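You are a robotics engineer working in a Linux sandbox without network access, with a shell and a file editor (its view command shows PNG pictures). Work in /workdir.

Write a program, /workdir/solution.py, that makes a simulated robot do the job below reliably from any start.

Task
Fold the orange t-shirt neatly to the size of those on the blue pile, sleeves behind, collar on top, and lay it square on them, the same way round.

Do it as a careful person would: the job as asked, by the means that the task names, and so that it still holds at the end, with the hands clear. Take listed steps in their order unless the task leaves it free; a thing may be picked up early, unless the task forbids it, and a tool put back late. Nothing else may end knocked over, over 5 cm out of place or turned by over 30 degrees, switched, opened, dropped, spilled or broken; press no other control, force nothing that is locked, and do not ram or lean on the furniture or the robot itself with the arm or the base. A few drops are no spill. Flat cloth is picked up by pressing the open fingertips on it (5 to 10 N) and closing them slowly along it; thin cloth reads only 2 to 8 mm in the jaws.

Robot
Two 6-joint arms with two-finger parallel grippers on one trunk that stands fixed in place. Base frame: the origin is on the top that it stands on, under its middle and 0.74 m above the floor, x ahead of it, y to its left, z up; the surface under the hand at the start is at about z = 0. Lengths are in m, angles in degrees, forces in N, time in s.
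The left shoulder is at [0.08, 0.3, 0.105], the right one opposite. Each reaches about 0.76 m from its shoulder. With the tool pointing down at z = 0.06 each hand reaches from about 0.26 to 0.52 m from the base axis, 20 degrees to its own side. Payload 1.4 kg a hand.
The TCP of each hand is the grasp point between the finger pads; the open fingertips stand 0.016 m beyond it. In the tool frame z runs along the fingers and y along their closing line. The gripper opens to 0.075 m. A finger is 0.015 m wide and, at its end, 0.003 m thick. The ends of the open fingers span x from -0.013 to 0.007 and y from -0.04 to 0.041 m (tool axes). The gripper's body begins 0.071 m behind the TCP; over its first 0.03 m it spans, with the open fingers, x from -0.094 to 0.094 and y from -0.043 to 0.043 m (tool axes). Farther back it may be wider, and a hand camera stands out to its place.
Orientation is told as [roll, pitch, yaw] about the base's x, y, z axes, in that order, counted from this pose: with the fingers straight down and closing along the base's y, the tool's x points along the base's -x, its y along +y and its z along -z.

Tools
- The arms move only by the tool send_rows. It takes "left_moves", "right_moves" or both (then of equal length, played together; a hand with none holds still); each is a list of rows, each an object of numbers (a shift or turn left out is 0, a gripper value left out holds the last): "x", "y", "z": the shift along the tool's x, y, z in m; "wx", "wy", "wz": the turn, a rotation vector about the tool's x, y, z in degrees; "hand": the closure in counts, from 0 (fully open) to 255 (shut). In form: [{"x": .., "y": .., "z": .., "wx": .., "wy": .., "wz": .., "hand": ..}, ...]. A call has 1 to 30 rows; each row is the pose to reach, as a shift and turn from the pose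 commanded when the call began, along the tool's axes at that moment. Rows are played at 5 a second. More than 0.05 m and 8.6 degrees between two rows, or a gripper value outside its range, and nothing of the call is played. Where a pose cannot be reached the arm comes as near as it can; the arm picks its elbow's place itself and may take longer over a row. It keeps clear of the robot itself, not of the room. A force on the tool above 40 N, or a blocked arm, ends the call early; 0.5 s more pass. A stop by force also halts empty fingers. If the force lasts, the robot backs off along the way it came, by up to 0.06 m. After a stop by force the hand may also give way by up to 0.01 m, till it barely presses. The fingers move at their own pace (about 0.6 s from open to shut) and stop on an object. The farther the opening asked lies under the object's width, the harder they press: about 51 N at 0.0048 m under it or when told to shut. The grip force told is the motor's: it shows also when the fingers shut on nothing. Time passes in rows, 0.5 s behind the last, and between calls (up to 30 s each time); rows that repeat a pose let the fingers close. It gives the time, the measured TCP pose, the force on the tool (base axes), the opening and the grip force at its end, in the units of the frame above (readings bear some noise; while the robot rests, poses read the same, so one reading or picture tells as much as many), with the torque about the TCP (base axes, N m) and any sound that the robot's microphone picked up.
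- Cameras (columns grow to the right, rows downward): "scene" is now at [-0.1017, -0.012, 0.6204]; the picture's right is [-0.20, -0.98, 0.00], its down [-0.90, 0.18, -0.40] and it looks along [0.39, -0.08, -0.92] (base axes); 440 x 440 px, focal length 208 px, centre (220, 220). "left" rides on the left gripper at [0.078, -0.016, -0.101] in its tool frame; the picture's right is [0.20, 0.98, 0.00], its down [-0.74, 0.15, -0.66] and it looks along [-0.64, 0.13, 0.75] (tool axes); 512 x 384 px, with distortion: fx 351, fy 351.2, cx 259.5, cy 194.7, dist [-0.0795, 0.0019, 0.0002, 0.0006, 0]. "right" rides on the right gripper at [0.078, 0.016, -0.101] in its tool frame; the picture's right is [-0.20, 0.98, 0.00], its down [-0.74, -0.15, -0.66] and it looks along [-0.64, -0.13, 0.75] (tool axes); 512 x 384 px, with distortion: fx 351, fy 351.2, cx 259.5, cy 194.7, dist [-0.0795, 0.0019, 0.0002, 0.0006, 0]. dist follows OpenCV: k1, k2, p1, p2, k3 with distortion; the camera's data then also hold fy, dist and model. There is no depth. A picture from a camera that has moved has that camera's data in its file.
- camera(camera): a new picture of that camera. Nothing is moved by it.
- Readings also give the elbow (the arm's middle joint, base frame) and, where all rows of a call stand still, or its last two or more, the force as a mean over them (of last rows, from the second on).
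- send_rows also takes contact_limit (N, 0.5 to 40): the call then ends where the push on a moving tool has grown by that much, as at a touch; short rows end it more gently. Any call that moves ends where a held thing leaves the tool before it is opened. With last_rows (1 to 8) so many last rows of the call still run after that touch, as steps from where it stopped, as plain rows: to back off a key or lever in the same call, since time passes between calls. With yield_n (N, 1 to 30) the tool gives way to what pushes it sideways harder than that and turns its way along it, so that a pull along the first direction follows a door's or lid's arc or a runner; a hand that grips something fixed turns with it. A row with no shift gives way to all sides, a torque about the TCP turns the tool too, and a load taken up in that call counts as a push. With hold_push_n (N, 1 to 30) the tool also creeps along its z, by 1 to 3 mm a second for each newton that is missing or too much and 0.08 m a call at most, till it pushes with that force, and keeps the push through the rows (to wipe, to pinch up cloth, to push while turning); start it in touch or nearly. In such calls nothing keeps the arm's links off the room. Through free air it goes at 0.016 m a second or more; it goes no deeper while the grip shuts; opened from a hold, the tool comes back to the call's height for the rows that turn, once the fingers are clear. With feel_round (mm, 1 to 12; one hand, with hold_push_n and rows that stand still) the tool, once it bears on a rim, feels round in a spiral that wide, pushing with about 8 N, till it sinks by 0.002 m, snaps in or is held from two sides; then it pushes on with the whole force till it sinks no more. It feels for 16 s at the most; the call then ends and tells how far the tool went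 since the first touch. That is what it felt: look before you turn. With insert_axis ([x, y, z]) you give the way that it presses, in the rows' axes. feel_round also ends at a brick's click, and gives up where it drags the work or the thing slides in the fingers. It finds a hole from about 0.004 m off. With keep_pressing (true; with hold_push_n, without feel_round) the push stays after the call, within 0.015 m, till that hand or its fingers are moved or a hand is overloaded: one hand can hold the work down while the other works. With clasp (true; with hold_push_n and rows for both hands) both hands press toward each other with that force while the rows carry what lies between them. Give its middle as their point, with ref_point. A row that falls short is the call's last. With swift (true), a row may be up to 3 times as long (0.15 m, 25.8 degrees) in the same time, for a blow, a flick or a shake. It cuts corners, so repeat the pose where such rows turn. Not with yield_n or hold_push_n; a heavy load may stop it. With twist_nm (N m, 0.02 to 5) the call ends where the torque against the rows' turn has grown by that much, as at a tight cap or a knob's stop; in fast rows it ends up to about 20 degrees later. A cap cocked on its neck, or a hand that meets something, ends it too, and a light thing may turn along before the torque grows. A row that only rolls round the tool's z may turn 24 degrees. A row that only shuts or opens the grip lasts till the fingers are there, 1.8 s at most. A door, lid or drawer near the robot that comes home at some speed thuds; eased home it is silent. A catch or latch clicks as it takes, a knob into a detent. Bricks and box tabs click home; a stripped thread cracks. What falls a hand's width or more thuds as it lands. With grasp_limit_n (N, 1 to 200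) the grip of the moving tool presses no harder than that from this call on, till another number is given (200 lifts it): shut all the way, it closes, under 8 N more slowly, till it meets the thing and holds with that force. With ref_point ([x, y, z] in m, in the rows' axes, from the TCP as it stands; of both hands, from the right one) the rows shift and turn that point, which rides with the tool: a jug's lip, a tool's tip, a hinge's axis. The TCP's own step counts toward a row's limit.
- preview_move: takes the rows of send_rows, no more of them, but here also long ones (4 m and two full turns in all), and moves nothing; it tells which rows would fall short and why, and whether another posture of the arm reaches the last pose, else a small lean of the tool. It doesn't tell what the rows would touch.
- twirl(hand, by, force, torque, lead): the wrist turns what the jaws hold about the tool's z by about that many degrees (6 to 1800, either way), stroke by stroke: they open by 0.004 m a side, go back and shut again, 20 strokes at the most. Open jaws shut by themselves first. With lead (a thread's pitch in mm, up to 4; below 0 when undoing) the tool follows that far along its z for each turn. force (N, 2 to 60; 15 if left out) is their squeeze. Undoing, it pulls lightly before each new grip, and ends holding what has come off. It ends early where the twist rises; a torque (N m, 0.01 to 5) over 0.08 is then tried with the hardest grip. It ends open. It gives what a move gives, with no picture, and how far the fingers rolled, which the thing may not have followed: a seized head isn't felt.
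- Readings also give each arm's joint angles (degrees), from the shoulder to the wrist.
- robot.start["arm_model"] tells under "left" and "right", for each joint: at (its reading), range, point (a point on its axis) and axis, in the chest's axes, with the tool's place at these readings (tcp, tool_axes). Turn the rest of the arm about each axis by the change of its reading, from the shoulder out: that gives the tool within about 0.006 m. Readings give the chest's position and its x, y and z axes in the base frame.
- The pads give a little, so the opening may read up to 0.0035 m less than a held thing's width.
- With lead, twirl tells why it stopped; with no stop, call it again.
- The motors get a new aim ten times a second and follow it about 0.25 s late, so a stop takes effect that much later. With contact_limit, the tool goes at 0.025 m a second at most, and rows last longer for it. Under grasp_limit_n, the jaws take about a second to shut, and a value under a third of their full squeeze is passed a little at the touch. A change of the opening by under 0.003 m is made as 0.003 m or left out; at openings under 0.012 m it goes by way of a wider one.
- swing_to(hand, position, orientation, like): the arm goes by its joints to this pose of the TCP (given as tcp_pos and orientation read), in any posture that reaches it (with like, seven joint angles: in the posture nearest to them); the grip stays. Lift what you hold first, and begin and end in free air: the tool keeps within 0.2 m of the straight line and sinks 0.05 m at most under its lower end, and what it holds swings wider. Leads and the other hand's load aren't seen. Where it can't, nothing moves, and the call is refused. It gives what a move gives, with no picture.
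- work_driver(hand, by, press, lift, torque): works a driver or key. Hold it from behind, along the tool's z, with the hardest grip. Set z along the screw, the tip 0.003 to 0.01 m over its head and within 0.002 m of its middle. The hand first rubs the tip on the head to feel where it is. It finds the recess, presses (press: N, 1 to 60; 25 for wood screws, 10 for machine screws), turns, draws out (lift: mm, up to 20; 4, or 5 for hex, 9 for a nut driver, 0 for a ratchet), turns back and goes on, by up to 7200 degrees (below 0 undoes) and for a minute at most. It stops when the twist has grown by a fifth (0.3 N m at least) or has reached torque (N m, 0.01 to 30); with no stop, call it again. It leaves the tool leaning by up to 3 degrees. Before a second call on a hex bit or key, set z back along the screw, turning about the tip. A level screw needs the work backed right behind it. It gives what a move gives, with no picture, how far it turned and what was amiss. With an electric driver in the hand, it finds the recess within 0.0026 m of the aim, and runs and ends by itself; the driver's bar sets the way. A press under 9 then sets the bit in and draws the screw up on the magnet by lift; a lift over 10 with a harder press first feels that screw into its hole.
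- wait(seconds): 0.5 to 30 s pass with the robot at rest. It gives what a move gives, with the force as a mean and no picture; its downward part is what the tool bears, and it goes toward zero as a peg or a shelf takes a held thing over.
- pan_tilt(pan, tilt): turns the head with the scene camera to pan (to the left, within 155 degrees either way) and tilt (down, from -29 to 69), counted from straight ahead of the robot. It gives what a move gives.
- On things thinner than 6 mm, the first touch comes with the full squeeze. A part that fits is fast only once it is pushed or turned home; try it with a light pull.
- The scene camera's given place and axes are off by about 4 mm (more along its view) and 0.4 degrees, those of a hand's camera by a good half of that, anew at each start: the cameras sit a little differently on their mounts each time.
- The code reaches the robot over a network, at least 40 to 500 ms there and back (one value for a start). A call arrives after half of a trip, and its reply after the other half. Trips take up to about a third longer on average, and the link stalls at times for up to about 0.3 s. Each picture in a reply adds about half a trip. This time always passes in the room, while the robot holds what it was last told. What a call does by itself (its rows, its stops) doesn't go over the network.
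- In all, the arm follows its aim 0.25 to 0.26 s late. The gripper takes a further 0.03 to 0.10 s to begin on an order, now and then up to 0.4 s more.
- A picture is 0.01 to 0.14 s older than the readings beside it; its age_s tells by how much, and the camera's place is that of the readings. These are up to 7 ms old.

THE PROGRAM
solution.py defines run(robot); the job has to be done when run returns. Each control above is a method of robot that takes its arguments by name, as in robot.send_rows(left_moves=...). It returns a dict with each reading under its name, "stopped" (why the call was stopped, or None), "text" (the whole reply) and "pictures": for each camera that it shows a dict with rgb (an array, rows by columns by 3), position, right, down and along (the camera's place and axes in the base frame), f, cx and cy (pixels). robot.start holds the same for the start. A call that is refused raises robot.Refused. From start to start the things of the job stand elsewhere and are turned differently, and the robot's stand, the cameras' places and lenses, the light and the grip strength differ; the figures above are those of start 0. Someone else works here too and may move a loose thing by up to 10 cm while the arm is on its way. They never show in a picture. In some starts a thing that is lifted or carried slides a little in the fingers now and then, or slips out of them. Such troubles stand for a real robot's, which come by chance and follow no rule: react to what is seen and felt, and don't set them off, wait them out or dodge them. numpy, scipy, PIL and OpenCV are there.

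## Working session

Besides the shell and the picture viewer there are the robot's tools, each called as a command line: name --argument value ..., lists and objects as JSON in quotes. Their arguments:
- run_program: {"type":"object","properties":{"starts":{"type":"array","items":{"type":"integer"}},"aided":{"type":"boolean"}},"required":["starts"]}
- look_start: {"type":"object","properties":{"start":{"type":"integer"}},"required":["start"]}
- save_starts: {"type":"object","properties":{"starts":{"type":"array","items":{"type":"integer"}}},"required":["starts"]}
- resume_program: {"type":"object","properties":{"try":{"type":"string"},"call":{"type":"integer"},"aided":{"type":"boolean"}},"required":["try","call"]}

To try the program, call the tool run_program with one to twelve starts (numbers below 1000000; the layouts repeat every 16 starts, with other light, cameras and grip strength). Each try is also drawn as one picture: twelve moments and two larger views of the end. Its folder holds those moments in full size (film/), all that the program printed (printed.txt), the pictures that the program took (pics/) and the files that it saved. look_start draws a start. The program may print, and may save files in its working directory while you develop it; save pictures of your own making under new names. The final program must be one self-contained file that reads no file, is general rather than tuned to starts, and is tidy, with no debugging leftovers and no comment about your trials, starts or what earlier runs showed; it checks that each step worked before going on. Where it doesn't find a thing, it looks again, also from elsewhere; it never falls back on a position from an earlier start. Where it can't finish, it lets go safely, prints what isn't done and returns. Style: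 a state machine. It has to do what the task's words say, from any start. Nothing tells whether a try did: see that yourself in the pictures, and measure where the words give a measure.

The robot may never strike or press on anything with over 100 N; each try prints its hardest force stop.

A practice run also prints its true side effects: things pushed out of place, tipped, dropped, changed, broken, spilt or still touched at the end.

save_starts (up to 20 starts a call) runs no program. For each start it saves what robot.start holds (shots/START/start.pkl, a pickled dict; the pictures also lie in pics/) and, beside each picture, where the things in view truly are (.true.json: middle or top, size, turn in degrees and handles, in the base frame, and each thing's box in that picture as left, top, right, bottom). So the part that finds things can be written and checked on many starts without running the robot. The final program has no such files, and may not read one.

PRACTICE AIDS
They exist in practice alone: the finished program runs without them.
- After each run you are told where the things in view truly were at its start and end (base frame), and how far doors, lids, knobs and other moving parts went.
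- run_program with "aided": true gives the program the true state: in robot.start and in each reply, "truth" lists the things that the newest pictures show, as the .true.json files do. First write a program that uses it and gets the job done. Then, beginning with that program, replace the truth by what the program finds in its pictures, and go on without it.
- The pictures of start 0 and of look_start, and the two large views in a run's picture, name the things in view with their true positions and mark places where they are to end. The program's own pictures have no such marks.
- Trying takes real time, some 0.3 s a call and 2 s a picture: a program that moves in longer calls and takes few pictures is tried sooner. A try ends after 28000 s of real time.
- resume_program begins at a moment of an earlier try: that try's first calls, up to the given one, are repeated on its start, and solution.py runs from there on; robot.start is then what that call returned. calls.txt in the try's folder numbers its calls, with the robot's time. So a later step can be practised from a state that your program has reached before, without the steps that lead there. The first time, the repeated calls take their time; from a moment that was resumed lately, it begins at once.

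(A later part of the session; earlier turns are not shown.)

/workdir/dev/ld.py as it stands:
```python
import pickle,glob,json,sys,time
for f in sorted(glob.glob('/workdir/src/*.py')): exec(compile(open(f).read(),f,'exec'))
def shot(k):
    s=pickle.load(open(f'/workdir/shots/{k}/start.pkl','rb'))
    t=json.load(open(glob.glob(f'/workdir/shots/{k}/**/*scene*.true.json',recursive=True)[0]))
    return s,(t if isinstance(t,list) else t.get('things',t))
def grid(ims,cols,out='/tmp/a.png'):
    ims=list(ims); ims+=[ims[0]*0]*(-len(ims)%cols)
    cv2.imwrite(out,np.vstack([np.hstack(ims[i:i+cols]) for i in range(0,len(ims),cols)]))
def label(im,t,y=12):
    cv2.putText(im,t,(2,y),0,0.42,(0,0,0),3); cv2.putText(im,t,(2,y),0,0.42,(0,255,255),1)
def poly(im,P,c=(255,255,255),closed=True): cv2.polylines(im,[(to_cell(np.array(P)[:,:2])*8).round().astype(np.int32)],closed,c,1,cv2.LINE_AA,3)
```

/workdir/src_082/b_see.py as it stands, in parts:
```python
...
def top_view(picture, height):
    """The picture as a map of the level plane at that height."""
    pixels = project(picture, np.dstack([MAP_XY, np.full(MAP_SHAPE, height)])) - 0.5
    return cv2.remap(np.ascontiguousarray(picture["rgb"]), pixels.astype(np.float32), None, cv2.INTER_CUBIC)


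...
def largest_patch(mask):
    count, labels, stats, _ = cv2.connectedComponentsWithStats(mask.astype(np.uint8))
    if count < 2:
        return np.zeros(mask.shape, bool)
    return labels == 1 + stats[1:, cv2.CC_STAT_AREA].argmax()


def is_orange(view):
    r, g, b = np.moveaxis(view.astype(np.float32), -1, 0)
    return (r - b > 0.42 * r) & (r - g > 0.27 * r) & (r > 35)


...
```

```bash
cd /workdir; grep '^#' runs/086_start33/log.txt | cut -c1-200; cat > dev/tw.py <<'E'
# tw.py RUN_START height : all scene pictures of a tow
exec(open('/workdir/dev/ld.py').read())
ims=[]; R='/workdir/runs/'+sys.argv[1]; first=int(sys.argv[2]) if len(sys.argv)>2 else 0
box=eval(sys.argv[3]) if len(sys.argv)>3 else (80,390,170,540)
for f in sorted(glob.glob(R+'/cam*.pkl')):
    n=int(f[-7:-4]); d=pickle.load(open(f,'rb')); p=d['pic']
    if n<first: continue
    if 'dist' in p:
        if f!=sorted(glob.glob(R+'/cam*.pkl'))[-1]: continue
        v=cv2.resize(np.ascontiguousarray(p['rgb'][...,::-1]),(box[3]-box[2],box[1]-box[0]))
    else:
        t=[x for x in d['truth'] if 'orange' in x['name']][0]
        v=np.ascontiguousarray(top_view(p,t['centre'][2]+0.004)[...,::-1])[box[0]:box[1],box[2]:box[3]].copy()
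    label(v,str(n)); ims.append(v)
grid(ims,4)
E
python3 dev/tw.py 086_start33
```

```text
#5 t236 pile [ 0.406 -0.183] 171.0 0.2197811141346153 0.1907328178267989 0.5720000000000001 {'left': np.float64(0.5), 'right': np.float64(0.366)} {'left': np.float64(0.61), 'right': np.float64(0.476)}
#5 t236 PACKET 0.213 x 0.204 fill 0.98 over 0.012 print True miss 0.505 off [-0.215  0.285] turn -102
#5 t236 TRUE mid [0.236 0.13 ] head -114 size 0.202 x 0.184 neck [0.297 0.23 ] top 0.034 [([0.404, -0.183], 81.0)]
#5 t236 tow right -1 cost 3.2 headings [-155.  -76.  -53.] 22
#8 t259 shift right [ 0.004 -0.002] fit 0.94 lag [ 0.0013  0.0003 -0.0007] tilt 34
#9 t261 touch {'right': ([-0.0009, -0.0068, -0.0095], 3.6)}
#10 t264 held {'right': 0.0086}
#12 t266 watch off [-0.189  0.24 ] turn -76 exp [-0.185  0.23 ] -76 pile [ 0.363 -0.18 ]
#12 t266 TRUE mid [0.226 0.097] head -91 size 0.187 x 0.183 neck [0.243 0.207] top 0.058 [([0.404, -0.183], 81.0)]
#12 t266 hand [0.164 0.009] [0.163 0.009 0.038] bar [0.163 0.02 ] -131
#14 t270 watch off [-0.18   0.208] turn -55 exp [-0.179  0.213] -55 pile [ 0.403 -0.183]
#14 t270 TRUE mid [0.246 0.053] head -62 size 0.182 x 0.175 neck [0.212 0.155] top 0.094 [([0.404, -0.183], 81.0)]
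#14 t270 hand [ 0.225 -0.045] [ 0.224 -0.044  0.078] bar [ 0.224 -0.05 ] -106
#16 t273 watch off [-0.144  0.188] turn -41 exp [-0.152  0.201] -36 pile [ 0.403 -0.183]
#16 t273 TRUE mid [0.281 0.027] head -46 size 0.180 x 0.166 neck [0.219 0.118] top 0.106 [([0.404, -0.183], 81.0)]
#16 t273 hand [ 0.283 -0.064] [ 0.282 -0.063  0.081] bar [ 0.281 -0.079] -92
#18 t276 watch off [-0.106  0.15 ] turn -45 exp [-0.129  0.157] -29 pile [ 0.403 -0.183]
#18 t276 TRUE mid [ 0.316 -0.017] head -49 size 0.180 x 0.168 neck [0.258 0.077] top 0.098 [([0.404, -0.183], 81.0)]
#18 t276 hand [ 0.311 -0.109] [ 0.311 -0.108  0.081] bar [ 0.306 -0.12 ] -96
#18 t276 rest [ 0.027 -0.18 ] to -81
#20 t280 watch off [-0.059  0.118] turn -41 exp [-0.07   0.121] -30 pile [ 0.403 -0.183]
#20 t280 TRUE mid [ 0.361 -0.056] head -47 size 0.182 x 0.168 neck [0.299 0.036] top 0.097 [([0.404, -0.183], 81.0)]
#20 t280 hand [ 0.364 -0.153] [ 0.362 -0.151  0.071] bar [ 0.356 -0.159] -92
#20 t280 rest [-0.01  -0.142] to -94
#22 t282 watch off [-0.037  0.089] turn -50 exp [-0.047  0.089] -43 pile [ 0.398 -0.195]
#22 t282 TRUE mid [ 0.375 -0.097] head -55 size 0.172 x 0.179 neck [ 0.325 -0.002] top 0.088 [([0.405, -0.197], 80.0)]
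#22 t282 hand [ 0.355 -0.2  ] [ 0.356 -0.197  0.071] bar [ 0.353 -0.2  ] -101
#22 t282 rest [-0.04  -0.109] to -94
#24 t285 watch off [-0.002  0.039] turn -59 exp [-0.015  0.05 ] -45 pile [ 0.391 -0.211]
#24 t285 TRUE mid [ 0.408 -0.165] head -53 size 0.197 x 0.152 neck [ 0.355 -0.072] top 0.09 [([0.408, -0.22], 75.0)]
#24 t285 hand [ 0.373 -0.259] [ 0.373 -0.255  0.074] bar [ 0.361 -0.266] -108
#24 t285 rest [-0.079 -0.054] to -92
#26 t288 watch off [ 0.003 -0.01 ] turn -70 exp [-0.003 -0.009] -59 pile [ 0.391 -0.211]
#26 t288 TRUE mid [ 0.395 -0.219] head -69 size 0.184 x 0.180 neck [ 0.37 -0.11] top 0.099 [([0.408, -0.22], 75.0)]
#26 t288 hand [ 0.355 -0.314] [ 0.357 -0.312  0.081] bar [ 0.344 -0.308] -119
#28 t291 watch off [ 0.049 -0.026] turn -30 exp [ 0.057 -0.026] -42 pile [ 0.384 -0.2  ]
#28 t291 TRUE mid [ 0.422 -0.242] head -48 size 0.183 x 0.173 neck [ 0.358 -0.148] top 0.109 [([0.408, -0.22], 75.0)]
#28 t291 hand [ 0.424 -0.336] [ 0.421 -0.335  0.083] bar [ 0.437 -0.334] -84
#30 t293 watch off [ 0.059 -0.027] turn -26 exp [ 0.055 -0.021] -15 pile [ 0.384 -0.2  ]
#30 t293 TRUE mid [ 0.438 -0.243] head -36 size 0.180 x 0.164 neck [ 0.357 -0.164] top 0.105 [([0.408, -0.22], 75.0)]
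#30 t293 hand [ 0.469 -0.325] [ 0.467 -0.324  0.082] bar [ 0.455 -0.336] -80
#32 t297 watch off [ 0.083 -0.028] turn -11 exp [0.101 0.006] 0 pile [ 0.384 -0.2  ]
#32 t297 TRUE mid [ 0.471 -0.241] head -12 size 0.176 x 0.159 neck [ 0.366 -0.202] top 0.082 [([0.408, -0.22], 75.0)]
#32 t297 hand [ 0.543 -0.294] [ 0.539 -0.294  0.07 ] bar [ 0.503 -0.334] -65
#36 t303 pile [ 0.384 -0.2  ] 169.0 0.2197811141346153 0.1907328178267989 0.5720000000000001 {'left': np.float64(0.5), 'right': np.float64(0.366)} {'left': np.float64(0.61), 'right': np.float64(0.476)
#36 t303 PACKET 0.183 x 0.185 fill 0.91 over 0.013 print True miss 0.109 off [ 0.077 -0.018] turn 8
#36 t303 TRUE mid [ 0.472 -0.241] head -12 size 0.179 x 0.163 neck [ 0.367 -0.204] top 0.081 [([0.408, -0.22], 75.0)]
```

View /tmp/a.png

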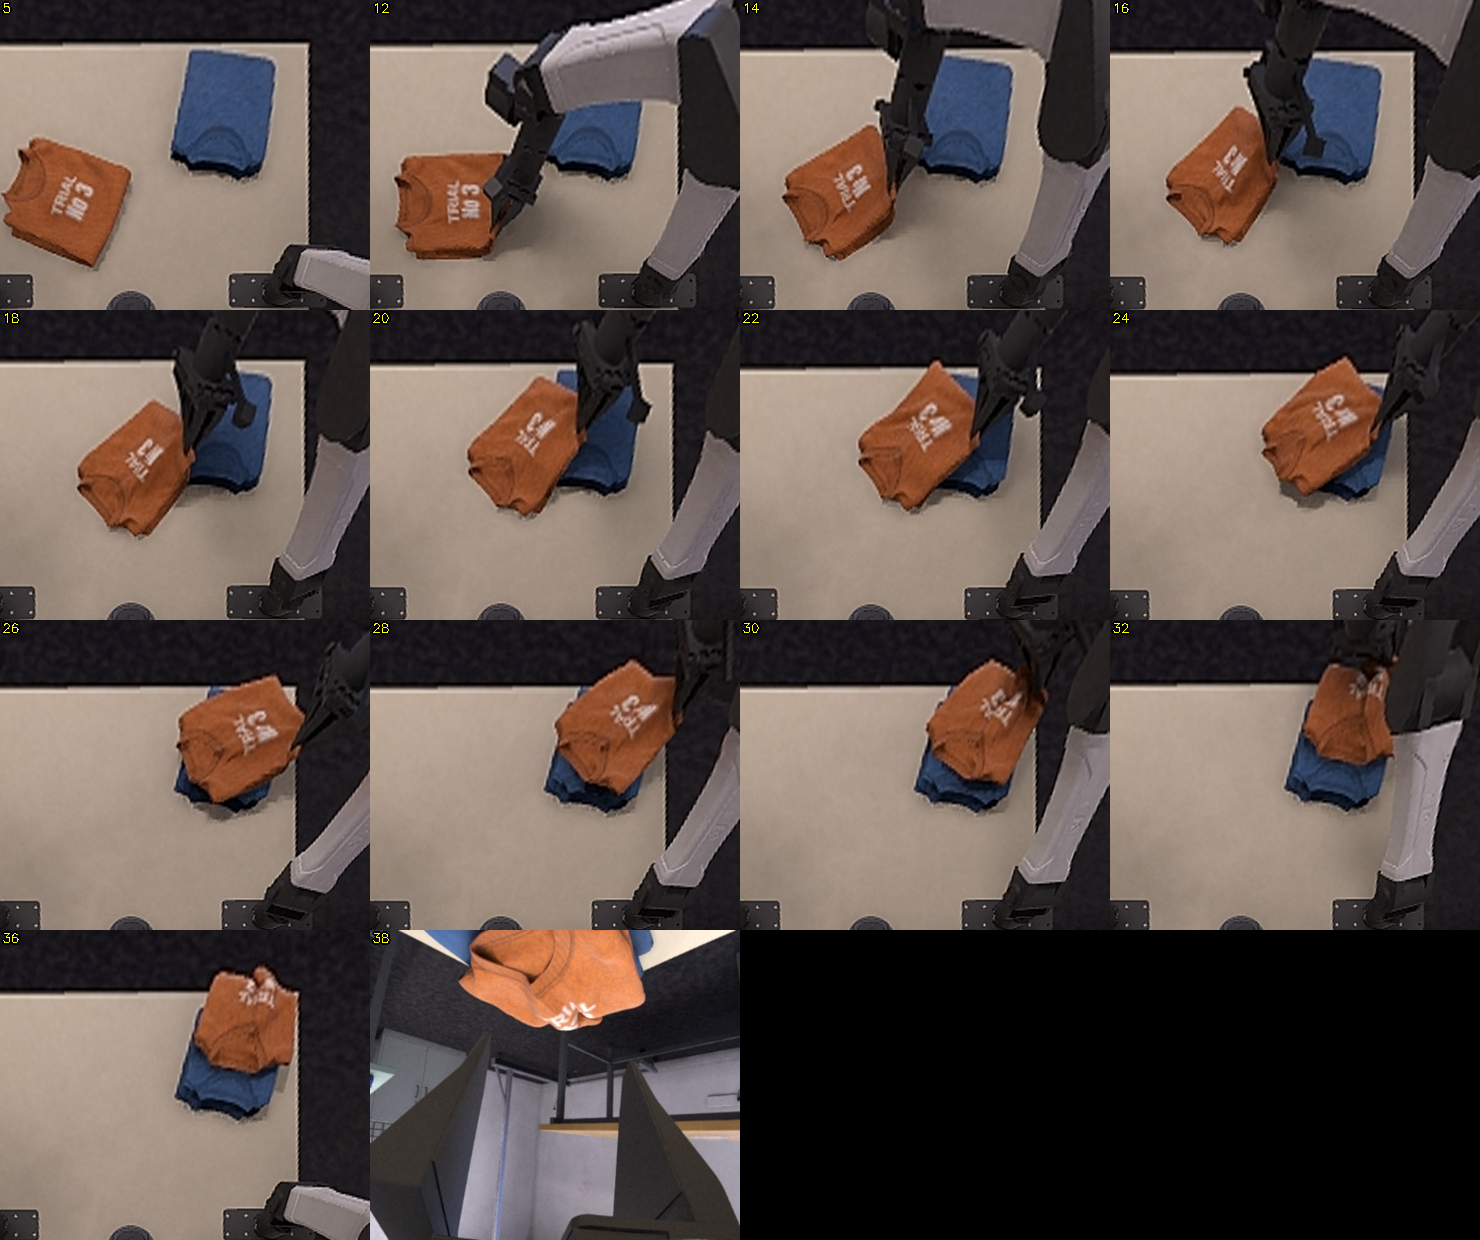

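```bash
cd /workdir; ls runs | sed 's/_start.*//' | uniq -c | awk '{printf "%s(%s) ",$2,$1}'; echo; ls dev; for r in $(ls runs | sed 's/_start.*//' | uniq -c | awk '$1==1{print $2}'); do d=$(ls -d runs/${r}_*); echo "$d $(tail -1 $d/calls.txt | cut -c1-20) :: $(tail -3 $d/solution.py | tr '\n' ' ' | cut -c1-130) :: $(ls $d | grep '^t[0-9]' | sed 's/t[0-9]*_//;s/.jpg//' | tr '\n' ' ' | cut -c1-80)"; done
```

```text
002(1) 003(1) 004(4) 005(12) 006(1) 007(1) 008(4) 009(1) 010(1) 011(1) 012(1) 013(1) 014(1) 015(1) 016(1) 017(1) 018(1) 019(1) 020(1) 021(1) 022(1) 023(1) 024(1) 025(1) 026(1) 027(1) 028(1) 029(1) 030(1) 031(1) 032(1) 033(1) 034(1) 035(1) 036(1) 037(1) 038(1) 039(1) 040(1) 041(1) 042(1) 043(1) 044(1) 045(1) 046(1) 047(1) 048(1) 049(1) 050(1) 051(1) 052(1) 053(1) 054(1) 055(1) 056(1) 057(1) 058(8) 059(1) 060(1) 061(1) 062(1) 063(1) 064(1) 065(1) 066(1) 067(12) 068(12) 069(1) 070(1) 071(1) 072(1) 073(4) 074(1) 075(1) 076(1) 077(1) 078(1) 079(1) 080(1) 081(1) 082(12) 083(1) 084(1) 085(1) 086(1) 
__pycache__
a_arm_old.txt
big.py
body.py
body2.py
calib.py
cams.py
cap.py
cl.sh
common.py
common_old.txt
crop.py
dbg.py
dig.sh
dry.py
e1.py
e2.py
e3.py
e4.py
e5.py
e6.py
e7.py
e8.py
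e9.py
ed.py
end0.py
exp1.py
exp10.py
exp11.py
exp12.py
exp13.py
exp14.py
exp15.py
exp16.py
exp17.py
exp18.py
exp19.py
exp2.py
exp20.py
exp21.py
exp22.py
exp23.py
exp24.py
exp25.py
exp26.py
exp27.py
exp28.py
exp29.py
exp3.py
exp30.py
exp31.py
exp32.py
exp4.py
exp5.py
exp6.py
exp7.py
exp8.py
exp9.py
fake.py
feas.py
feas2.py
fitcol.py
fitcol2.py
fitcol3.py
fk.py
kin.py
last.sh
lasts.py
layouts.py
ld.py
lib0.py
mk.sh
mont.py
pick.py
pinches.py
probe.py
pz.py
reachmap.py
sheet.py
show.py
spans.py
t_bar.py
t_box.py
t_cal.py
t_corn.py
t_cross.py
t_face.py
t_fit.py
t_kin.py
t_lay.py
t_pair.py
t_pile.py
t_plan.py
t_ref.py
t_tow.py
t_track.py
top.py
tow.py
tr.py
tw.py
v_pile.py
zoom.py
runs/002_start1  ::  :: 
runs/003_start5 13 13.8 s camera ::     p=np.array([0.35,0.05,0.5]); b.move(left=(p,radial('left',p,90)))     b.cam('scene'); b.cam('left'); b.cam('right')     print( :: 
runs/006_start4 63 114.4 s camera ::         park(H); v=look(H); save_top(robot,v,'flat')     except Exception as e:         robot.note('EXC',traceback.format_exc());  :: flat 
runs/007_start11 63 101.0 s camera ::         park(H); v=look(H); save_top(robot,v,'flat')     except Exception as e:         robot.note('EXC',traceback.format_exc());  :: flat 
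runs/009_start4 78 139.4 s camera ::         park(H); v=look(H); save_top(robot,v,'flat')     except Exception as e:         robot.note('EXC',traceback.format_exc());  :: flat 
runs/010_start4 77 137.8 s camera ::         park(H); v=look(H); save_top(robot,v,'flat')     except Exception as e:         robot.note('EXC',traceback.format_exc());  :: flat 
runs/011_start4 81 143.0 s send_rows ::         park(H); look(H)     except Exception as e:         robot.note('EXC',traceback.format_exc()); print('EXC',e)  :: 
runs/012_start4 112 200.2 s camera ::         park(H); look(H)     except Exception as e:         robot.note('EXC',traceback.format_exc()); print('EXC',e)  :: 
runs/013_start4 94 157.9 s camera ::         park(H); look(H)     except Exception as e:         robot.note('EXC',traceback.format_exc()); print('EXC',e)  :: 
runs/014_start4 63 116.2 s camera ::         park(H); look(H)     except Exception as e:         robot.note('EXC',traceback.format_exc()); print('EXC',e)  :: 
runs/015_start11 49 82.0 s send_rows ::         v=side_lay(H,'left',-0.19,0.21,x0=0.55,FL={'left':1,'right':0.3})     except Exception as e:         robot.note('EXC',trac :: 
runs/016_start4 54 102.0 s camera ::         v=side_lay(H,'right',-0.02,0.21,x0=0.57,FL={'left':-0.3,'right':-1})     except Exception as e:         robot.note('EXC',t :: 
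runs/017_start11 61 103.1 s camera ::         v=side_lay(H,'left',-0.2,0.22,x0=0.55,FL={'left':1,'right':0.6})     except Exception as e:         robot.note('EXC',trace :: 
runs/018_start11 64 102.8 s camera ::         park(H); look(H)     except Exception as e:         robot.note('EXC',traceback.format_exc()); print('EXC',e)  :: 
runs/019_start11 64 104.2 s camera ::         park(H); look(H)     except Exception as e:         robot.note('EXC',traceback.format_exc()); print('EXC',e)  :: 
runs/020_start11 75 118.6 s send_rows ::         park(H); look(H)     except Exception as e:         robot.note('EXC',traceback.format_exc()); print('EXC',e)  :: 
runs/021_start11 78 125.0 s camera ::         park(H); look(H)     except Exception as e:         robot.note('EXC',traceback.format_exc()); print('EXC',e)  :: 
runs/022_start11 75 122.2 s send_rows ::         probe(H,'right',A([0.33,-0.368]),tool_frame(0.,0.),0.04,-0.008,'hem edge')     except Exception as e:         robot.note(' :: 
runs/023_start11 75 108.8 s send_rows ::             if round(d*1000) in (-20,25,70): robot.camera(camera='scene')     except Exception as e:         robot.note('EXC',trac :: 
runs/024_start11 68 108.7 s camera ::         park(H); look(H)     except Exception as e:         robot.note('EXC',traceback.format_exc()); print('EXC',e)  :: 
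runs/025_start11 86 129.2 s camera ::         park(H); look(H)     except Exception as e:         robot.note('EXC',traceback.format_exc()); print('EXC',e)  :: 
runs/026_start11 102 148.4 s camera ::         park(H); look(H)     except Exception as e:         robot.note('EXC',traceback.format_exc()); print('EXC',e)  :: 
runs/027_start11 202 287.7 s send_row ::             print(name,move,res)     for lim in (30,45):         r0=go([.036,.036],grasp_limit_n=200); r=go([0],grasp_limit_n=lim) :: 
runs/028_start11 118 166.2 s camera ::         park(H); look(H); peek(H,'left',A([0.27,0.11,0.02]),dist=0.3,elev=35)     except Exception as e:         robot.note('EXC', :: 
runs/029_start11 93 134.1 s camera ::         park(H); look(H)     except Exception as e:         robot.note('EXC',traceback.format_exc()); print('EXC',e)  :: 
runs/030_start11 90 133.3 s camera ::         park(H); look(H)     except Exception as e:         robot.note('EXC',traceback.format_exc()); print('EXC',e)  :: 
runs/031_start11 91 134.3 s camera ::         park(H); look(H)     except Exception as e:         robot.note('EXC',traceback.format_exc()); print('EXC',e)  :: 
runs/032_start11 110 154.2 s camera ::         park(H); look(H); peek(H,'left',A([0.33,0.0,0.02]),dist=0.3,elev=35)     except Exception as e:         robot.note('EXC',t :: 
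runs/033_start11 110 159.5 s camera ::         park(H); look(H)     except Exception as e:         robot.note('EXC',traceback.format_exc()); print('EXC',e)  :: 
runs/034_start11 134 187.1 s camera ::         park(H); look(H); peek(H,'left',A([0.3,-0.12,0.02]),dist=0.3,elev=35)     except Exception as e:         robot.note('EXC', :: 
runs/035_start11 120 171.5 s send_row ::         park(H); look(H); peek(H,'left',A([0.3,-0.12,0.02]),dist=0.3,elev=35)     except Exception as e:         robot.note('EXC', :: 
runs/036_start11 127 179.7 s camera ::         park(H); look(H); peek(H,'left',A([0.28,-0.12,0.02]),dist=0.3,elev=35)     except Exception as e:         robot.note('EXC' :: 
runs/037_start11 118 170.4 s camera ::         park(H); look(H); peek(H,'left',A([0.28,-0.12,0.02]),dist=0.3,elev=35)     except Exception as e:         robot.note('EXC' :: 
runs/038_start11 139 199.6 s camera ::         park(H); look(H); peek(H,'left',A([0.28,-0.12,0.02]),dist=0.3,elev=35)     except Exception as e:         robot.note('EXC' :: 
runs/039_start11 147 210.5 s camera ::         park(H); v=look(H,0.015)     except Exception as e:         robot.note('EXC',traceback.format_exc()); print('EXC',e)  :: 
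runs/040_start11 170 231.8 s camera ::         park(H); look(H); peek(H,'right',A([0.58,0.07,0.05]),dist=0.33,elev=40)     except Exception as e:         robot.note('EXC :: 
runs/041_start11 157 223.2 s send_row ::         park(H); look(H); peek(H,'right',A([0.58,0.07,0.05]),dist=0.33,elev=40)     except Exception as e:         robot.note('EXC :: 
runs/042_start11 172 233.8 s camera ::         park(H); look(H); peek(H,'right',A([0.58,0.07,0.05]),dist=0.33,elev=40)     except Exception as e:         robot.note('EXC :: 
runs/043_start11 158 220.5 s camera ::         park(H); look(H); peek(H,'right',A([0.58,0.07,0.05]),dist=0.33,elev=40); park(H); peek(H,'left',A([0.58,0.07,0.05]),dist=0 :: 
runs/044_start11 154 217.8 s send_row ::         park(H); look(H); peek(H,'right',A([0.58,0.07,0.05]),dist=0.33,elev=40); park(H); peek(H,'left',A([0.58,0.07,0.05]),dist=0 :: 
runs/045_start11 170 237.5 s camera ::         park(H); look(H); peek(H,'right',A([0.58,0.07,0.05]),dist=0.33,elev=40); park(H); peek(H,'left',A([0.58,0.07,0.05]),dist=0 :: 
runs/046_start11 173 236.9 s camera ::         park(H); look(H); peek(H,'right',A([0.58,0.07,0.05]),dist=0.33,elev=40); park(H); peek(H,'left',A([0.58,0.07,0.05]),dist=0 :: 
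runs/047_start11 149 212.6 s send_row ::         for s in SIDES: robot.camera(camera=s)     except Exception as e:         robot.note('EXC',traceback.format_exc()); print( :: 
runs/048_start11 156 217.1 s send_row ::         for s in SIDES: robot.camera(camera=s)     except Exception as e:         robot.note('EXC',traceback.format_exc()); print( :: 
runs/049_start11 169 231.3 s camera ::         park(H); look(H); peek(H,'right',A([0.3,0.0,0.02]),dist=0.3,elev=40)     except Exception as e:         robot.note('EXC',t :: 
runs/050_start11 121 169.7 s camera ::         park(H); look(H); peek(H,'right',A([0.27,0.1,0.02]),dist=0.3,elev=40)     except Exception as e:         robot.note('EXC', :: 
runs/051_start11 143 199.3 s camera ::         park(H); look(H); peek(H,'right',A([0.4,-0.13,0.02]),dist=0.3,elev=40)     except Exception as e:         robot.note('EXC' :: 
runs/052_start11 150 202.8 s camera ::         park(H); look(H); peek(H,'right',A([0.4,-0.13,0.02]),dist=0.3,elev=40)     except Exception as e:         robot.note('EXC' :: 
runs/053_start11 180 233.6 s camera ::         park(H); look(H); peek(H,'right',A([0.3,0.0,0.02]),dist=0.3,elev=40)     except Exception as e:         robot.note('EXC',t :: 
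runs/054_start11 184 236.8 s camera ::         park(H); look(H); peek(H,'right',A([0.3,0.0,0.02]),dist=0.3,elev=40)     except Exception as e:         robot.note('EXC',t :: 
runs/055_start11 148 208.6 s camera ::         park(H); look(H); peek(H,'left',A([0.38,-0.06,0.02]),dist=0.3,elev=35)     except Exception as e:         robot.note('EXC' :: 
runs/056_start11 159 219.5 s send_row ::         park(H); look(H); peek(H,'right',A([0.33,0.0,0.02]),dist=0.3,elev=40)     except Exception as e:         robot.note('EXC', :: 
runs/057_start11 131 186.9 s send_row ::         look(H)     except Exception as e:         robot.note('EXC',traceback.format_exc()); print('EXC',e)  :: 
runs/059_start11 142 199.6 s camera ::         look(H)     except Exception as e:         robot.note('EXC',traceback.format_exc()); print('EXC',e)  :: 
runs/060_start11 163 226.3 s camera ::         park(H); look(H); peek(H,'right',A([0.33,-0.03,0.02]),dist=0.3,elev=40)     except Exception as e:         robot.note('EXC :: 
runs/061_start11 141 197.7 s send_row ::         park(H); look(H); peek(H,'left',A([0.37,0.17,0.02]),dist=0.3,elev=35); park(H)     except Exception as e:         robot.no :: 
runs/062_start11 163 219.5 s camera ::         robot.camera(camera='scene')     except Exception as e:         robot.note('EXC',traceback.format_exc()); print('EXC',e)  :: 
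runs/063_start11 181 237.2 s camera ::         park(H); look(H); peek(H,'right',A([0.39,0.16,0.05]),dist=0.3,elev=35); park(H); peek(H,'left',A([0.39,0.16,0.05]),dist=0. :: 
runs/064_start11 177 230.0 s camera ::         go([(0.33,y,0.35),(0.42,y,0.28)],step=0.04); robot.camera(camera='scene')     except Exception as e:         robot.note('E :: 
runs/065_start11 169 225.5 s camera ::         go([(0.2,0.0,0.31)],step=0.03); robot.camera(camera='scene')     except Exception as e:         robot.note('EXC',traceback :: 
runs/066_start11 193 251.2 s camera ::         park(H); look(H)     except Exception as e:         robot.note('EXC',traceback.format_exc()); print('EXC',e)  :: 
runs/069_start44 115 188.2 s camera ::         go([(Q+e*0.11,0.35,te,-35)])     except Exception as e:         robot.note('EXC',traceback.format_exc()); print('EXC',e)  :: strip 
runs/070_start33 125 215.0 s send_row ::         peek(hands,'right',at(hem+0.1*a,0.02),0.3,40); park(hands)     except Exception as e:         robot.note('EXC',traceback.f :: strip packet 
runs/071_start33 148 245.3 s camera ::         packet_of(job,e,0.055)     except Exception as e:         robot.note('EXC',traceback.format_exc()); print('EXC',e)  :: packet packet 
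runs/072_start33 111 194.5 s send_row ::         peek(hands,'right',at(p.centre,0.02),0.3,40); park(hands)     except Exception as e:         robot.note('EXC',traceback.fo :: strip 
runs/074_start33 129 219.8 s send_row ::         peek(hands,'right',at(p.centre,0.02),0.3,40); park(hands)     except Exception as e:         robot.note('EXC',traceback.fo :: strip packet 
runs/075_start33 132 220.3 s send_row ::         peek(hands,'right',at(p.centre,0.02),0.3,40); park(hands)     except Exception as e:         robot.note('EXC',traceback.fo :: strip packet 
runs/076_start33 142 225.0 s camera ::         p,_=packet_of(job,a)     except Exception as e:         robot.note('EXC',traceback.format_exc()); print('EXC',e)  :: packet 
runs/077_start33 131 224.4 s send_row ::         peek(hands,'right',at(p.centre,0.02),0.3,40); park(hands)     except Exception as e:         robot.note('EXC',traceback.fo :: packet packet 
runs/078_start33 131 222.7 s send_row ::         peek(hands,'right',at(p.centre,0.02),0.3,40); park(hands)     except Exception as e:         robot.note('EXC',traceback.fo :: packet packet 
runs/079_start33 167 267.9 s camera ::         packet_of(job,goal.axis,0.06); m,h,n=true_pose(robot)     except Exception as e:         robot.note('EXC',traceback.format :: packet packet packet 
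runs/080_start33 150 255.5 s camera ::         peek(hands,'left',at(pile.centre,0.05),0.3,30)     except Exception as e:         robot.note('EXC',traceback.format_exc()) :: packet 
runs/081_start33 150 253.9 s camera ::         peek(hands,'left',at(pile.centre,0.05),0.3,30)     except Exception as e:         robot.note('EXC',traceback.format_exc()) :: packet 
runs/083_start33 135 246.1 s send_row ::     except Exception as e:         robot.note('EXC',traceback.format_exc()); print('EXC',e) DOWN=65; FIRST='inspect'; PEEK=True  :: packet 
runs/084_start33 155 296.9 s camera ::     except Exception as e:         robot.note('EXC',traceback.format_exc()); print('EXC',e) DOWN=65; FIRST='inspect'; PEEK=True  :: packet watch watch watch watch packet 
runs/085_start33 146 268.4 s camera ::     except Exception as e:         robot.note('EXC',traceback.format_exc()); print('EXC',e) DOWN=65; FIRST='fold_across'; PEEK=Tru :: strip crossed packet watch watch watch watch packet 
runs/086_start33 165 322.8 s camera ::     except Exception as e:         robot.note('EXC',traceback.format_exc()); print('EXC',e) DOWN=65; TOW_BAR=0.18  :: packet watch watch watch watch watch watch watch watch watch watch watch packet tail: cannot open 'runs/002_start1/calls.txt' for reading: No such file or directory
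tail: cannot open 'runs/002_start1/solution.py' for reading: No such file or directory
```

```bash
cd /workdir; for r in 039 040 041 042 043 044 045 046 063 064 065 066; do d=$(ls -d runs/${r}_*); echo "=== $d"; awk '/^def run\(/{c++} {a[NR]=$0; if($0~/^def run\(/) l=NR} END{for(i=l+1;i<=NR-2;i++) print substr(a[i],1,190)}' $d/solution.py | head -24; done 2>&1 | head -230
```

```text
=== runs/039_start11
    robot,H=resync(robot)
    try:
        c=A([0.222,-0.11]); a=direction(np.radians(171)); pile=H.table.pile
        slide(H,{'right':c},c,A([0.335,-0.115]),np.radians(88),z=0.002)
        park(H); v=look(H,0.015)
=== runs/040_start11
    robot,H=resync(robot)
    try:
        pile=H.table.pile; v=look(H,0.015)
        c,a,L,W=rect_of(v,pile.axis) if 'fk' not in os.getcwd() else (A([0.32,-0.13]),direction(4.4),0.21,0.195)
        robot.note(c,np.degrees(heading(a)),L,W)
        P=Oblong(c,a,L,W); corner=P.point(-L/2,W/2); d=unit(corner-c)
        held=corner-d*0.04
        peek(H,"right",A([0.52,-0.02,0.03]),dist=0.42,elev=30)
        F=choose2(H,{'left':(held+d*0.02,-d)},slack=10,lean=np.radians(4))['left']
        pinch4(H,{'left':(held,-d,F)},op=0.05,z=-0.006,cams=True)
        goal=pile.point(-pile.length/2+0.008,pile.width/2)-d*0.03
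        G=tool_frame(np.radians(-30),np.radians(38))
        H.follow({'left':[(at(held+d*0.02,0.05),F,None),(at(held+d*0.06,0.085),F,None)]},step=0.03)
        robot.camera(camera='right')
        H.follow({'left':[(at((held+goal)/2+d*0.02,0.085),F,None)]},step=0.03)
        robot.camera(camera='right')
        H.follow({'left':[(at(goal-d*0.02,0.078),G,None),(at(goal,0.062),G,None)]},step=0.03)
        robot.camera(camera='right');robot.camera(camera='left')
        let_go(H,['left'],0.025)
        park(H); look(H); peek(H,'right',A([0.58,0.07,0.05]),dist=0.33,elev=40)
=== runs/041_start11
    robot,H=resync(robot)
    try:
        pile=H.table.pile; v=look(H,0.015)
        c,a,L,W=rect_of(v,pile.axis) if 'fk' not in os.getcwd() else (A([0.32,-0.13]),direction(4.4),0.21,0.195)
        robot.note(c,np.degrees(heading(a)),L,W)
        P=Oblong(c,a,L,W); corner=P.point(-L/2,W/2); d=unit(corner-c)
        held=corner-d*0.045
        peek(H,"right",A([0.52,-0.02,0.03]),dist=0.42,elev=30)
        F=choose2(H,{'left':(held+d*0.02,-d)},slack=10,lean=np.radians(4))['left']
        pinch4(H,{'left':(held,-d,F)},op=0.055,z=-0.006,cams=False)
        goal=pile.point(-pile.length/2+0.008,pile.width/2)-d*0.03
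        G=tool_frame(np.radians(-30),np.radians(38))
        T=pile.point(pile.length/2,-pile.width/2); e=unit(goal-T); D=np.linalg.norm(goal-T); robot.note('D',D)
        def go(pts): H.follow({'left':[(at(T+e*s,z),f,None) for s,z,f in pts]},step=0.03)
        H.follow({'left':[(at(held+d*0.02,0.12),F,None)]},step=0.03)
        go([(0.02,0.24,F),(0.06,0.27,F)])
        robot.camera(camera='right');robot.camera(camera='scene')
        go([(0.11,0.26,F),(0.19,0.18,G)])
        robot.camera(camera='right')
        go([(D-0.015,0.10,G),(D,0.06,G)])
        robot.camera(camera='right');robot.camera(camera='left')
        let_go(H,['left'],0.025)
        park(H); look(H); peek(H,'right',A([0.58,0.07,0.05]),dist=0.33,elev=40)
=== runs/042_start11
    robot,H=resync(robot)
    try:
        pile=H.table.pile; v=look(H,0.015)
        c,a,L,W=rect_of(v,pile.axis) if 'fk' not in os.getcwd() else (A([0.32,-0.13]),direction(4.4),0.21,0.195)
        robot.note(c,np.degrees(heading(a)),L,W)
        P=Oblong(c,a,L,W); corner=P.point(-L/2,W/2); d=unit(corner-c)
        held=corner-d*0.042
        peek(H,"right",A([0.52,-0.02,0.03]),dist=0.42,elev=30)
        F=choose2(H,{'left':(held+d*0.02,-d)},slack=10,lean=np.radians(20))['left']
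        pinch4(H,{'left':(held,-d,F)},op=0.055,z=-0.008,cams=True)
        goal=pile.point(-pile.length/2+0.008,pile.width/2)-d*0.03
        G=tool_frame(np.radians(-30),np.radians(38))
        T=pile.point(pile.length/2,-pile.width/2); e=unit(goal-T); D=np.linalg.norm(goal-T); robot.note('D',D)
        def go(pts): H.follow({'left':[(at(T+e*s,z),f,None) for s,z,f in pts]},step=0.03)
        H.follow({'left':[(at(held+d*0.02,0.12),F,None)]},step=0.03)
        go([(0.02,0.24,F),(0.06,0.27,F)])
        robot.camera(camera='right');robot.camera(camera='scene')
        go([(0.11,0.26,F),(0.19,0.18,G)])
        robot.camera(camera='right')
        go([(D-0.015,0.10,G),(D,0.06,G)])
        robot.camera(camera='right');robot.camera(camera='left')
        let_go(H,['left'],0.025)
        park(H); look(H); peek(H,'right',A([0.58,0.07,0.05]),dist=0.33,elev=40)
=== runs/043_start11
    robot,H=resync(robot)
    try:
        pile=H.table.pile; v=look(H,0.015)
        c,a,L,W=rect_of(v,pile.axis) if 'fk' not in os.getcwd() else (A([0.32,-0.13]),direction(4.4),0.21,0.195)
        robot.note(c,np.degrees(heading(a)),L,W)
        P=Oblong(c,a,L,W); corner=P.point(HOLD[0]*L/2,HOLD[1]*W/2); d=unit(corner-c)
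        held=corner-d*0.04
        peek(H,"right",A([0.52,-0.02,0.03]),dist=0.44,elev=30)
        F=choose2(H,{'left':(held+d*0.02,-d)},slack=10,lean=np.radians(20))['left']
        pinch4(H,{'left':(held,-d,F)},op=0.055,z=-0.014,cams=True)
        end=pile.point(HOLD[0]*pile.length/2,HOLD[1]*pile.width/2); e=unit(end-pile.centre)
        T=2*pile.centre-end; D=np.linalg.norm(end-T)-0.02; robot.note('D',D)
        G=turned([0,0,1],heading(e)-heading(d))@F
        def go(pts): H.follow({'left':[(at(T+e*s,z),G,None) for s,z in pts]},step=0.03)
        H.follow({'left':[(at(held+d*0.0,0.12),F,None),(at(held-d*0.03,D+0.07),F,None)]},step=0.03)
        go([(-0.02,D+0.075)]); robot.wait(seconds=1.0)
        robot.camera(camera='right')
        go([(0.0,D+0.055),(0.05,D+0.03),(0.5*D+0.02,0.5*D+0.075)])
        robot.camera(camera='right')
        go([(D-0.015,0.095),(D,0.06)])
        robot.camera(camera='left')
        let_go(H,['left'],0.025)
        park(H); look(H); peek(H,'right',A([0.58,0.07,0.05]),dist=0.33,elev=40); park(H); peek(H,'left',A([0.58,0.07,0.05]),dist=0.33,elev=50)
=== runs/044_start11
    robot,H=resync(robot)
    try:
        pile=H.table.pile; v=look(H,0.015)
        c,a,L,W=rect_of(v,pile.axis) if 'fk' not in os.getcwd() else (A([0.32,-0.13]),direction(4.4),0.21,0.195)
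        robot.note(c,np.degrees(heading(a)),L,W)
        P=Oblong(c,a,L,W); corner=P.point(HOLD[0]*L/2,HOLD[1]*W/2); d=unit(corner-c)
        held=corner-d*0.04
        F=choose2(H,{'left':(held+d*0.02,-d)},slack=10,lean=np.radians(20))['left']
        pinch4(H,{'left':(held,-d,F)},op=0.055,z=-0.014,cams=False)
        end=pile.point(HOLD[0]*pile.length/2,HOLD[1]*pile.width/2); e=unit(end-pile.centre)
        T=2*pile.centre-end; D=np.linalg.norm(end-T)-0.02; robot.note('D',D)
        G=turned([0,0,1],heading(e)-heading(d))@F
        def go(pts): H.follow({'left':[(at(T+e*s,z),G,None) for s,z in pts]},step=0.03)
        H.follow({'left':[(at(held+d*0.0,0.12),F,None),(at(held-d*0.03,D+0.07),F,None)]},step=0.03)
        go([(-0.02,D+0.075)]); robot.wait(seconds=1.0)
        robot.camera(camera="scene")
        go([(0.0,D+0.055),(0.05,D+0.03),(0.5*D+0.02,0.5*D+0.075)])
        robot.camera(camera="scene")
        go([(D-0.015,0.095),(D,0.06)])
        robot.camera(camera='left')
        let_go(H,['left'],0.025)
        park(H); look(H); peek(H,'right',A([0.58,0.07,0.05]),dist=0.33,elev=40); park(H); peek(H,'left',A([0.58,0.07,0.05]),dist=0.33,elev=50)
=== runs/045_start11
    robot,H=resync(robot)
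    try:
        pile=H.table.pile; v=look(H,0.015)
        c,a,L,W=rect_of(v,pile.axis) if 'fk' not in os.getcwd() else (A([0.32,-0.13]),direction(4.4),0.21,0.195)
        robot.note(c,np.degrees(heading(a)),L,W)
        P=Oblong(c,a,L,W); corner=P.point(HOLD[0]*L/2,HOLD[1]*W/2); d=unit(corner-c)
        held=corner-d*0.04
        F=choose2(H,{'left':(held+d*0.02,-d)},slack=10,lean=np.radians(12))['left']
        pinch5(H,{'left':(held,-d,F)},op=0.055,z=-0.004,cams=False)
        end=pile.point(HOLD[0]*pile.length/2,HOLD[1]*pile.width/2); e=unit(end-pile.centre)
        T=2*pile.centre-end; D=np.linalg.norm(end-T)-0.02; robot.note('D',D)
        G=turned([0,0,1],heading(e)-heading(d))@F
        def go(pts): H.follow({'left':[(at(T+e*s,z),G,None) for s,z in pts]},step=0.03)
        H.follow({'left':[(at(held+d*0.0,0.12),F,None),(at(held-d*0.03,D+0.07),F,None)]},step=0.03)
        go([(-0.02,D+0.075)]); robot.wait(seconds=1.0)
        robot.camera(camera="scene")
        go([(0.0,D+0.055),(0.05,D+0.03),(0.5*D+0.02,0.5*D+0.075)])
        robot.camera(camera="scene")
        go([(D-0.015,0.095),(D,0.06)])
        robot.camera(camera='left')
        let_go(H,['left'],0.025)
        park(H); look(H); peek(H,'right',A([0.58,0.07,0.05]),dist=0.33,elev=40); park(H); peek(H,'left',A([0.58,0.07,0.05]),dist=0.33,elev=50)
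=== runs/046_start11
    robot,H=resync(robot)
    try:
        pile=H.table.pile; v=look(H,0.015)
        c,a,L,W=rect_of(v,pile.axis) if 'fk' not in os.getcwd() else (A([0.32,-0.13]),direction(4.4),0.21,0.195)
        robot.note(c,np.degrees(heading(a)),L,W)
        P=Oblong(c,a,L,W); d=a*EDGE[0]+left_of(a)*EDGE[1]; e=pile.axis*EDGE[0]+left_of(pile.axis)*EDGE[1]
        depth,span=(L,W) if EDGE[0] else (W,L); pd=pile.length if EDGE[0] else pile.width
        sg={'left':np.sign(left_of(d)[1]),'right':-np.sign(left_of(d)[1])}
        off={'left':span/2-0.025,'right':span/2-0.045}
        held={s:c+d*(depth/2-0.04)+left_of(d)*sg[s]*off[s] for s in SIDES}
        F=choose2(H,{s:(held[s]+d*0.02,-d) for s in SIDES},slack=20,lean=np.radians(10))
        pinch5(H,{s:(held[s],-d,F[s]) for s in SIDES},op=0.055,z=-0.004,cams=True)
        T=pile.centre-e*pd/2; D=pd-0.025; R=turned([0,0,1],heading(e)-heading(d))
        def go(pts): H.follow({s:[(at(T+e*q+left_of(e)*sg[s]*(off[s]+0.004),z),R@F[s],None) for q,z in pts] for s in SIDES},step=0.03)
        H.follow({s:[(at(held[s]+d*0.01,0.12),None,None),(at(held[s]+d*0.02,D+0.03),None,None)] for s in SIDES},step=0.03)
        robot.camera(camera="scene")
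        go([(-0.01,D+0.04),(0.045,D+0.045)])
        robot.camera(camera="scene")
        go([(0.5*D+0.03,0.5*D+0.075),(D-0.01,0.09),(D,0.06)])
        robot.camera(camera='left');robot.camera(camera='right')
        let_go(H,SIDES,0.025)
        park(H); look(H); peek(H,'right',A([0.58,0.07,0.05]),dist=0.33,elev=40); park(H); peek(H,'left',A([0.58,0.07,0.05]),dist=0.33,elev=50)
=== runs/063_start11
    robot,H=resync(robot,here=True,pile=(0.398,0.166,112))
    try:
        pile=H.table.pile; e=-pile.axis; O=pile.point(pile.length/2,0); l=left_of(e); sg={'left':1,'right':-1}; off=0.078
        F={s:H.aim[s][1] for s in SIDES}
        def go(pts,fr=None,**k): H.follow({s:[(at(O+e*q+l*(t+sg[s]*off),z),None if fr is None else fr[s],None) for q,t,z in pts] for s in SIDES},**k)
        go([(0.25,-0.06,0.305),(0.27,-0.06,0.305),(0.275,-0.0,0.30)],step=0.03)
        robot.camera(camera='scene')
        G=choose2(H,{s:(O+e*0.04+l*sg[s]*off,rot2(-np.radians(10)*sg[s])@e) for s in SIDES},slack=10,z=0.05,keep=True)
        go([(0.24,0,0.26),(0.17,0,0.205)],G,step=0.03)
        robot.camera(camera='scene')
        go([(0.07,0,0.11),(0.04,0,0.062)],G,step=0.03)
        for s in SIDES: robot.camera(camera=s)
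        H.follow({s:[(H.tip(s)+at(-e*q,z),None,o) for q,z,o in ((0,0,0.),(0,0,0.025),(0,0,0.025),(0.012,0.002,0.025),(0.025,0.012,0.025),(0.035,0.05,0.025),(0.035,0.08,0.025))] for s in SIDE
        park(H); look(H); peek(H,'right',A([0.39,0.16,0.05]),dist=0.3,elev=35); park(H); peek(H,'left',A([0.39,0.16,0.05]),dist=0.33,elev=50)
=== runs/064_start11
    robot,H=resync(robot,here=True,pile=(0.398,0.166,112))
    try:
        sg={'left':1,'right':-1}; off=0.08; F={s:H.aim[s][1] for s in SIDES}
        def go(pts,**k): H.follow({s:[(A([x,y+sg[s]*off,z]),F[s],None) for x,y,z in pts] for s in SIDES},**k)
        go([(0.38,-0.12,0.17),(0.29,-0.15,0.31)],step=0.04)
        y=-0.15
        for z in (0.335,0.35,0.365,0.38):
            go([(0.29,y,z)],step=0.04); robot.camera(camera='scene')
            y=-0.15 if y>-0.1 else 0.02
            go([(0.29,y,z)],step=0.04); robot.camera(camera='scene')
        go([(0.33,y,0.35),(0.42,y,0.28)],step=0.04); robot.camera(camera='scene')
=== runs/065_start11
    robot,H=resync(robot,here=True,pile=(0.398,0.166,112))
    try:
        pile=H.table.pile; e=-pile.axis; O=pile.point(pile.length/2,0); l=left_of(e); sg={'left':1,'right':-1}; off=0.078
        F={s:H.aim[s][1] for s in SIDES}
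        def go0(pts,**k): H.follow({s:[(A([x,y+sg[s]*off,z]),F[s],None) for x,y,z in pts] for s in SIDES},**k)
        G={s:turned([0,0,1],heading(e)+0.1-np.radians(15)*sg[s])@F[s] for s in SIDES}
        def go(pts,**k): H.follow({s:[(at(O+e*q+l*(t+sg[s]*off),z),G[s],None) for q,t,z in pts] for s in SIDES},**k)
        go0([(0.38,-0.12,0.17),(0.29,-0.14,0.31),(0.29,-0.14,0.345)],step=0.04)
        go([(0.04,-0.22,0.355)],step=0.035); robot.camera(camera='scene')
        go([(0.06,-0.15,0.36),(0.075,-0.08,0.375)],step=0.03); robot.camera(camera='scene')
        go([(0.085,-0.03,0.39),(0.09,0.0,0.40)],step=0.03); robot.camera(camera='scene')
        go([(0.09,0.04,0.405),(0.095,-0.025,0.405),(0.10,0.012,0.405),(0.105,0.0,0.405)],step=0.03); robot.camera(camera='scene')
        go([(0.2,0.0,0.31)],step=0.03); robot.camera(camera='scene')
=== runs/066_start11
    robot,H=resync(robot,pile=(0.398,0.166,112))
    try:
        p=H.table.pile; goal=A([0.56,0.07]); turn=np.radians(53); H.table.pile=None
        best=None
        for k in range(4):
            ts=np.linspace(0,1,5); P={}; tot=0
            for s,g in zip(SIDES,(1,-1)):
                half=(p.length if k%2==0 else p.width)/2; P[s]=[]
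                for t in ts:
                    n=g*direction(heading(p.axis)+k*np.pi/2+turn*t); c=p.centre+(goal-p.centre)*t
                    co,F=leaning(H.table,s,at(c+n*half,0.012),-n); tot+=co; P[s].append((c+n*half,n,F))
            robot.note(k,tot)
            if best is None or tot<best[0]: best=(tot,P)
        P=best[1]; z=0.012
        H.follow({s:[(at(P[s][0][0]+P[s][0][1]*0.045,0.12),P[s][0][2],0.)] for s in SIDES},step=0.1,swift=True)
        H.follow({s:[(at(P[s][0][0]+P[s][0][1]*d,zz),None,None) for d,zz in ((0.04,0.03),(0.035,z),(0.01,z),(-0.012,z),(-0.012,z))] for s in SIDES})
        robot.note({s:((H.measured(s)[0]-H.tip(s)).round(4).tolist(),H.reading[s+'_ft_force']) for s in SIDES})
        robot.camera(camera='left');robot.camera(camera='right')
        H.follow({s:[(at(q-n*0.012,z),F,None) for q,n,F in P[s][1:]] for s in SIDES},step=0.025)
        robot.note({s:((H.measured(s)[0]-H.tip(s)).round(4).tolist(),H.reading[s+'_ft_force']) for s in SIDES})
```

```bash
cd /workdir; cat > /tmp/v.py <<'E'
exec(open('/workdir/dev/ld.py').read())
ims=[]
for r in ('041','043','045','046'):
    fs=sorted(glob.glob(f'runs/{r}_start11/cam*.pkl')); row=[]
    for f in fs[:1]+fs[-5:]:
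        d=pickle.load(open(f,'rb')); p=d['pic']; v=np.ascontiguousarray(p['rgb'][...,::-1])
        m=largest_patch(is_orange(p['rgb'])); ys,xs=np.nonzero(m)
        if len(ys)<10: row.append(np.zeros((240,240,3),np.uint8)); continue
        c=((xs.min()+xs.max())/2,(ys.min()+ys.max())/2); s=int(max(np.ptp(xs),np.ptp(ys))*1.25)
        v=cv2.resize(cv2.getRectSubPix(v,(s,s),c),(240,240),interpolation=cv2.INTER_CUBIC); label(v,r+' '+f[-7:-4]+(' hand' if 'dist' in p else '')); row.append(v)
    ims+=row+[row[0]*0]*(6-len(row))
grid(ims,6)
E
python3 /tmp/v.py
```

```text
(no output)
```

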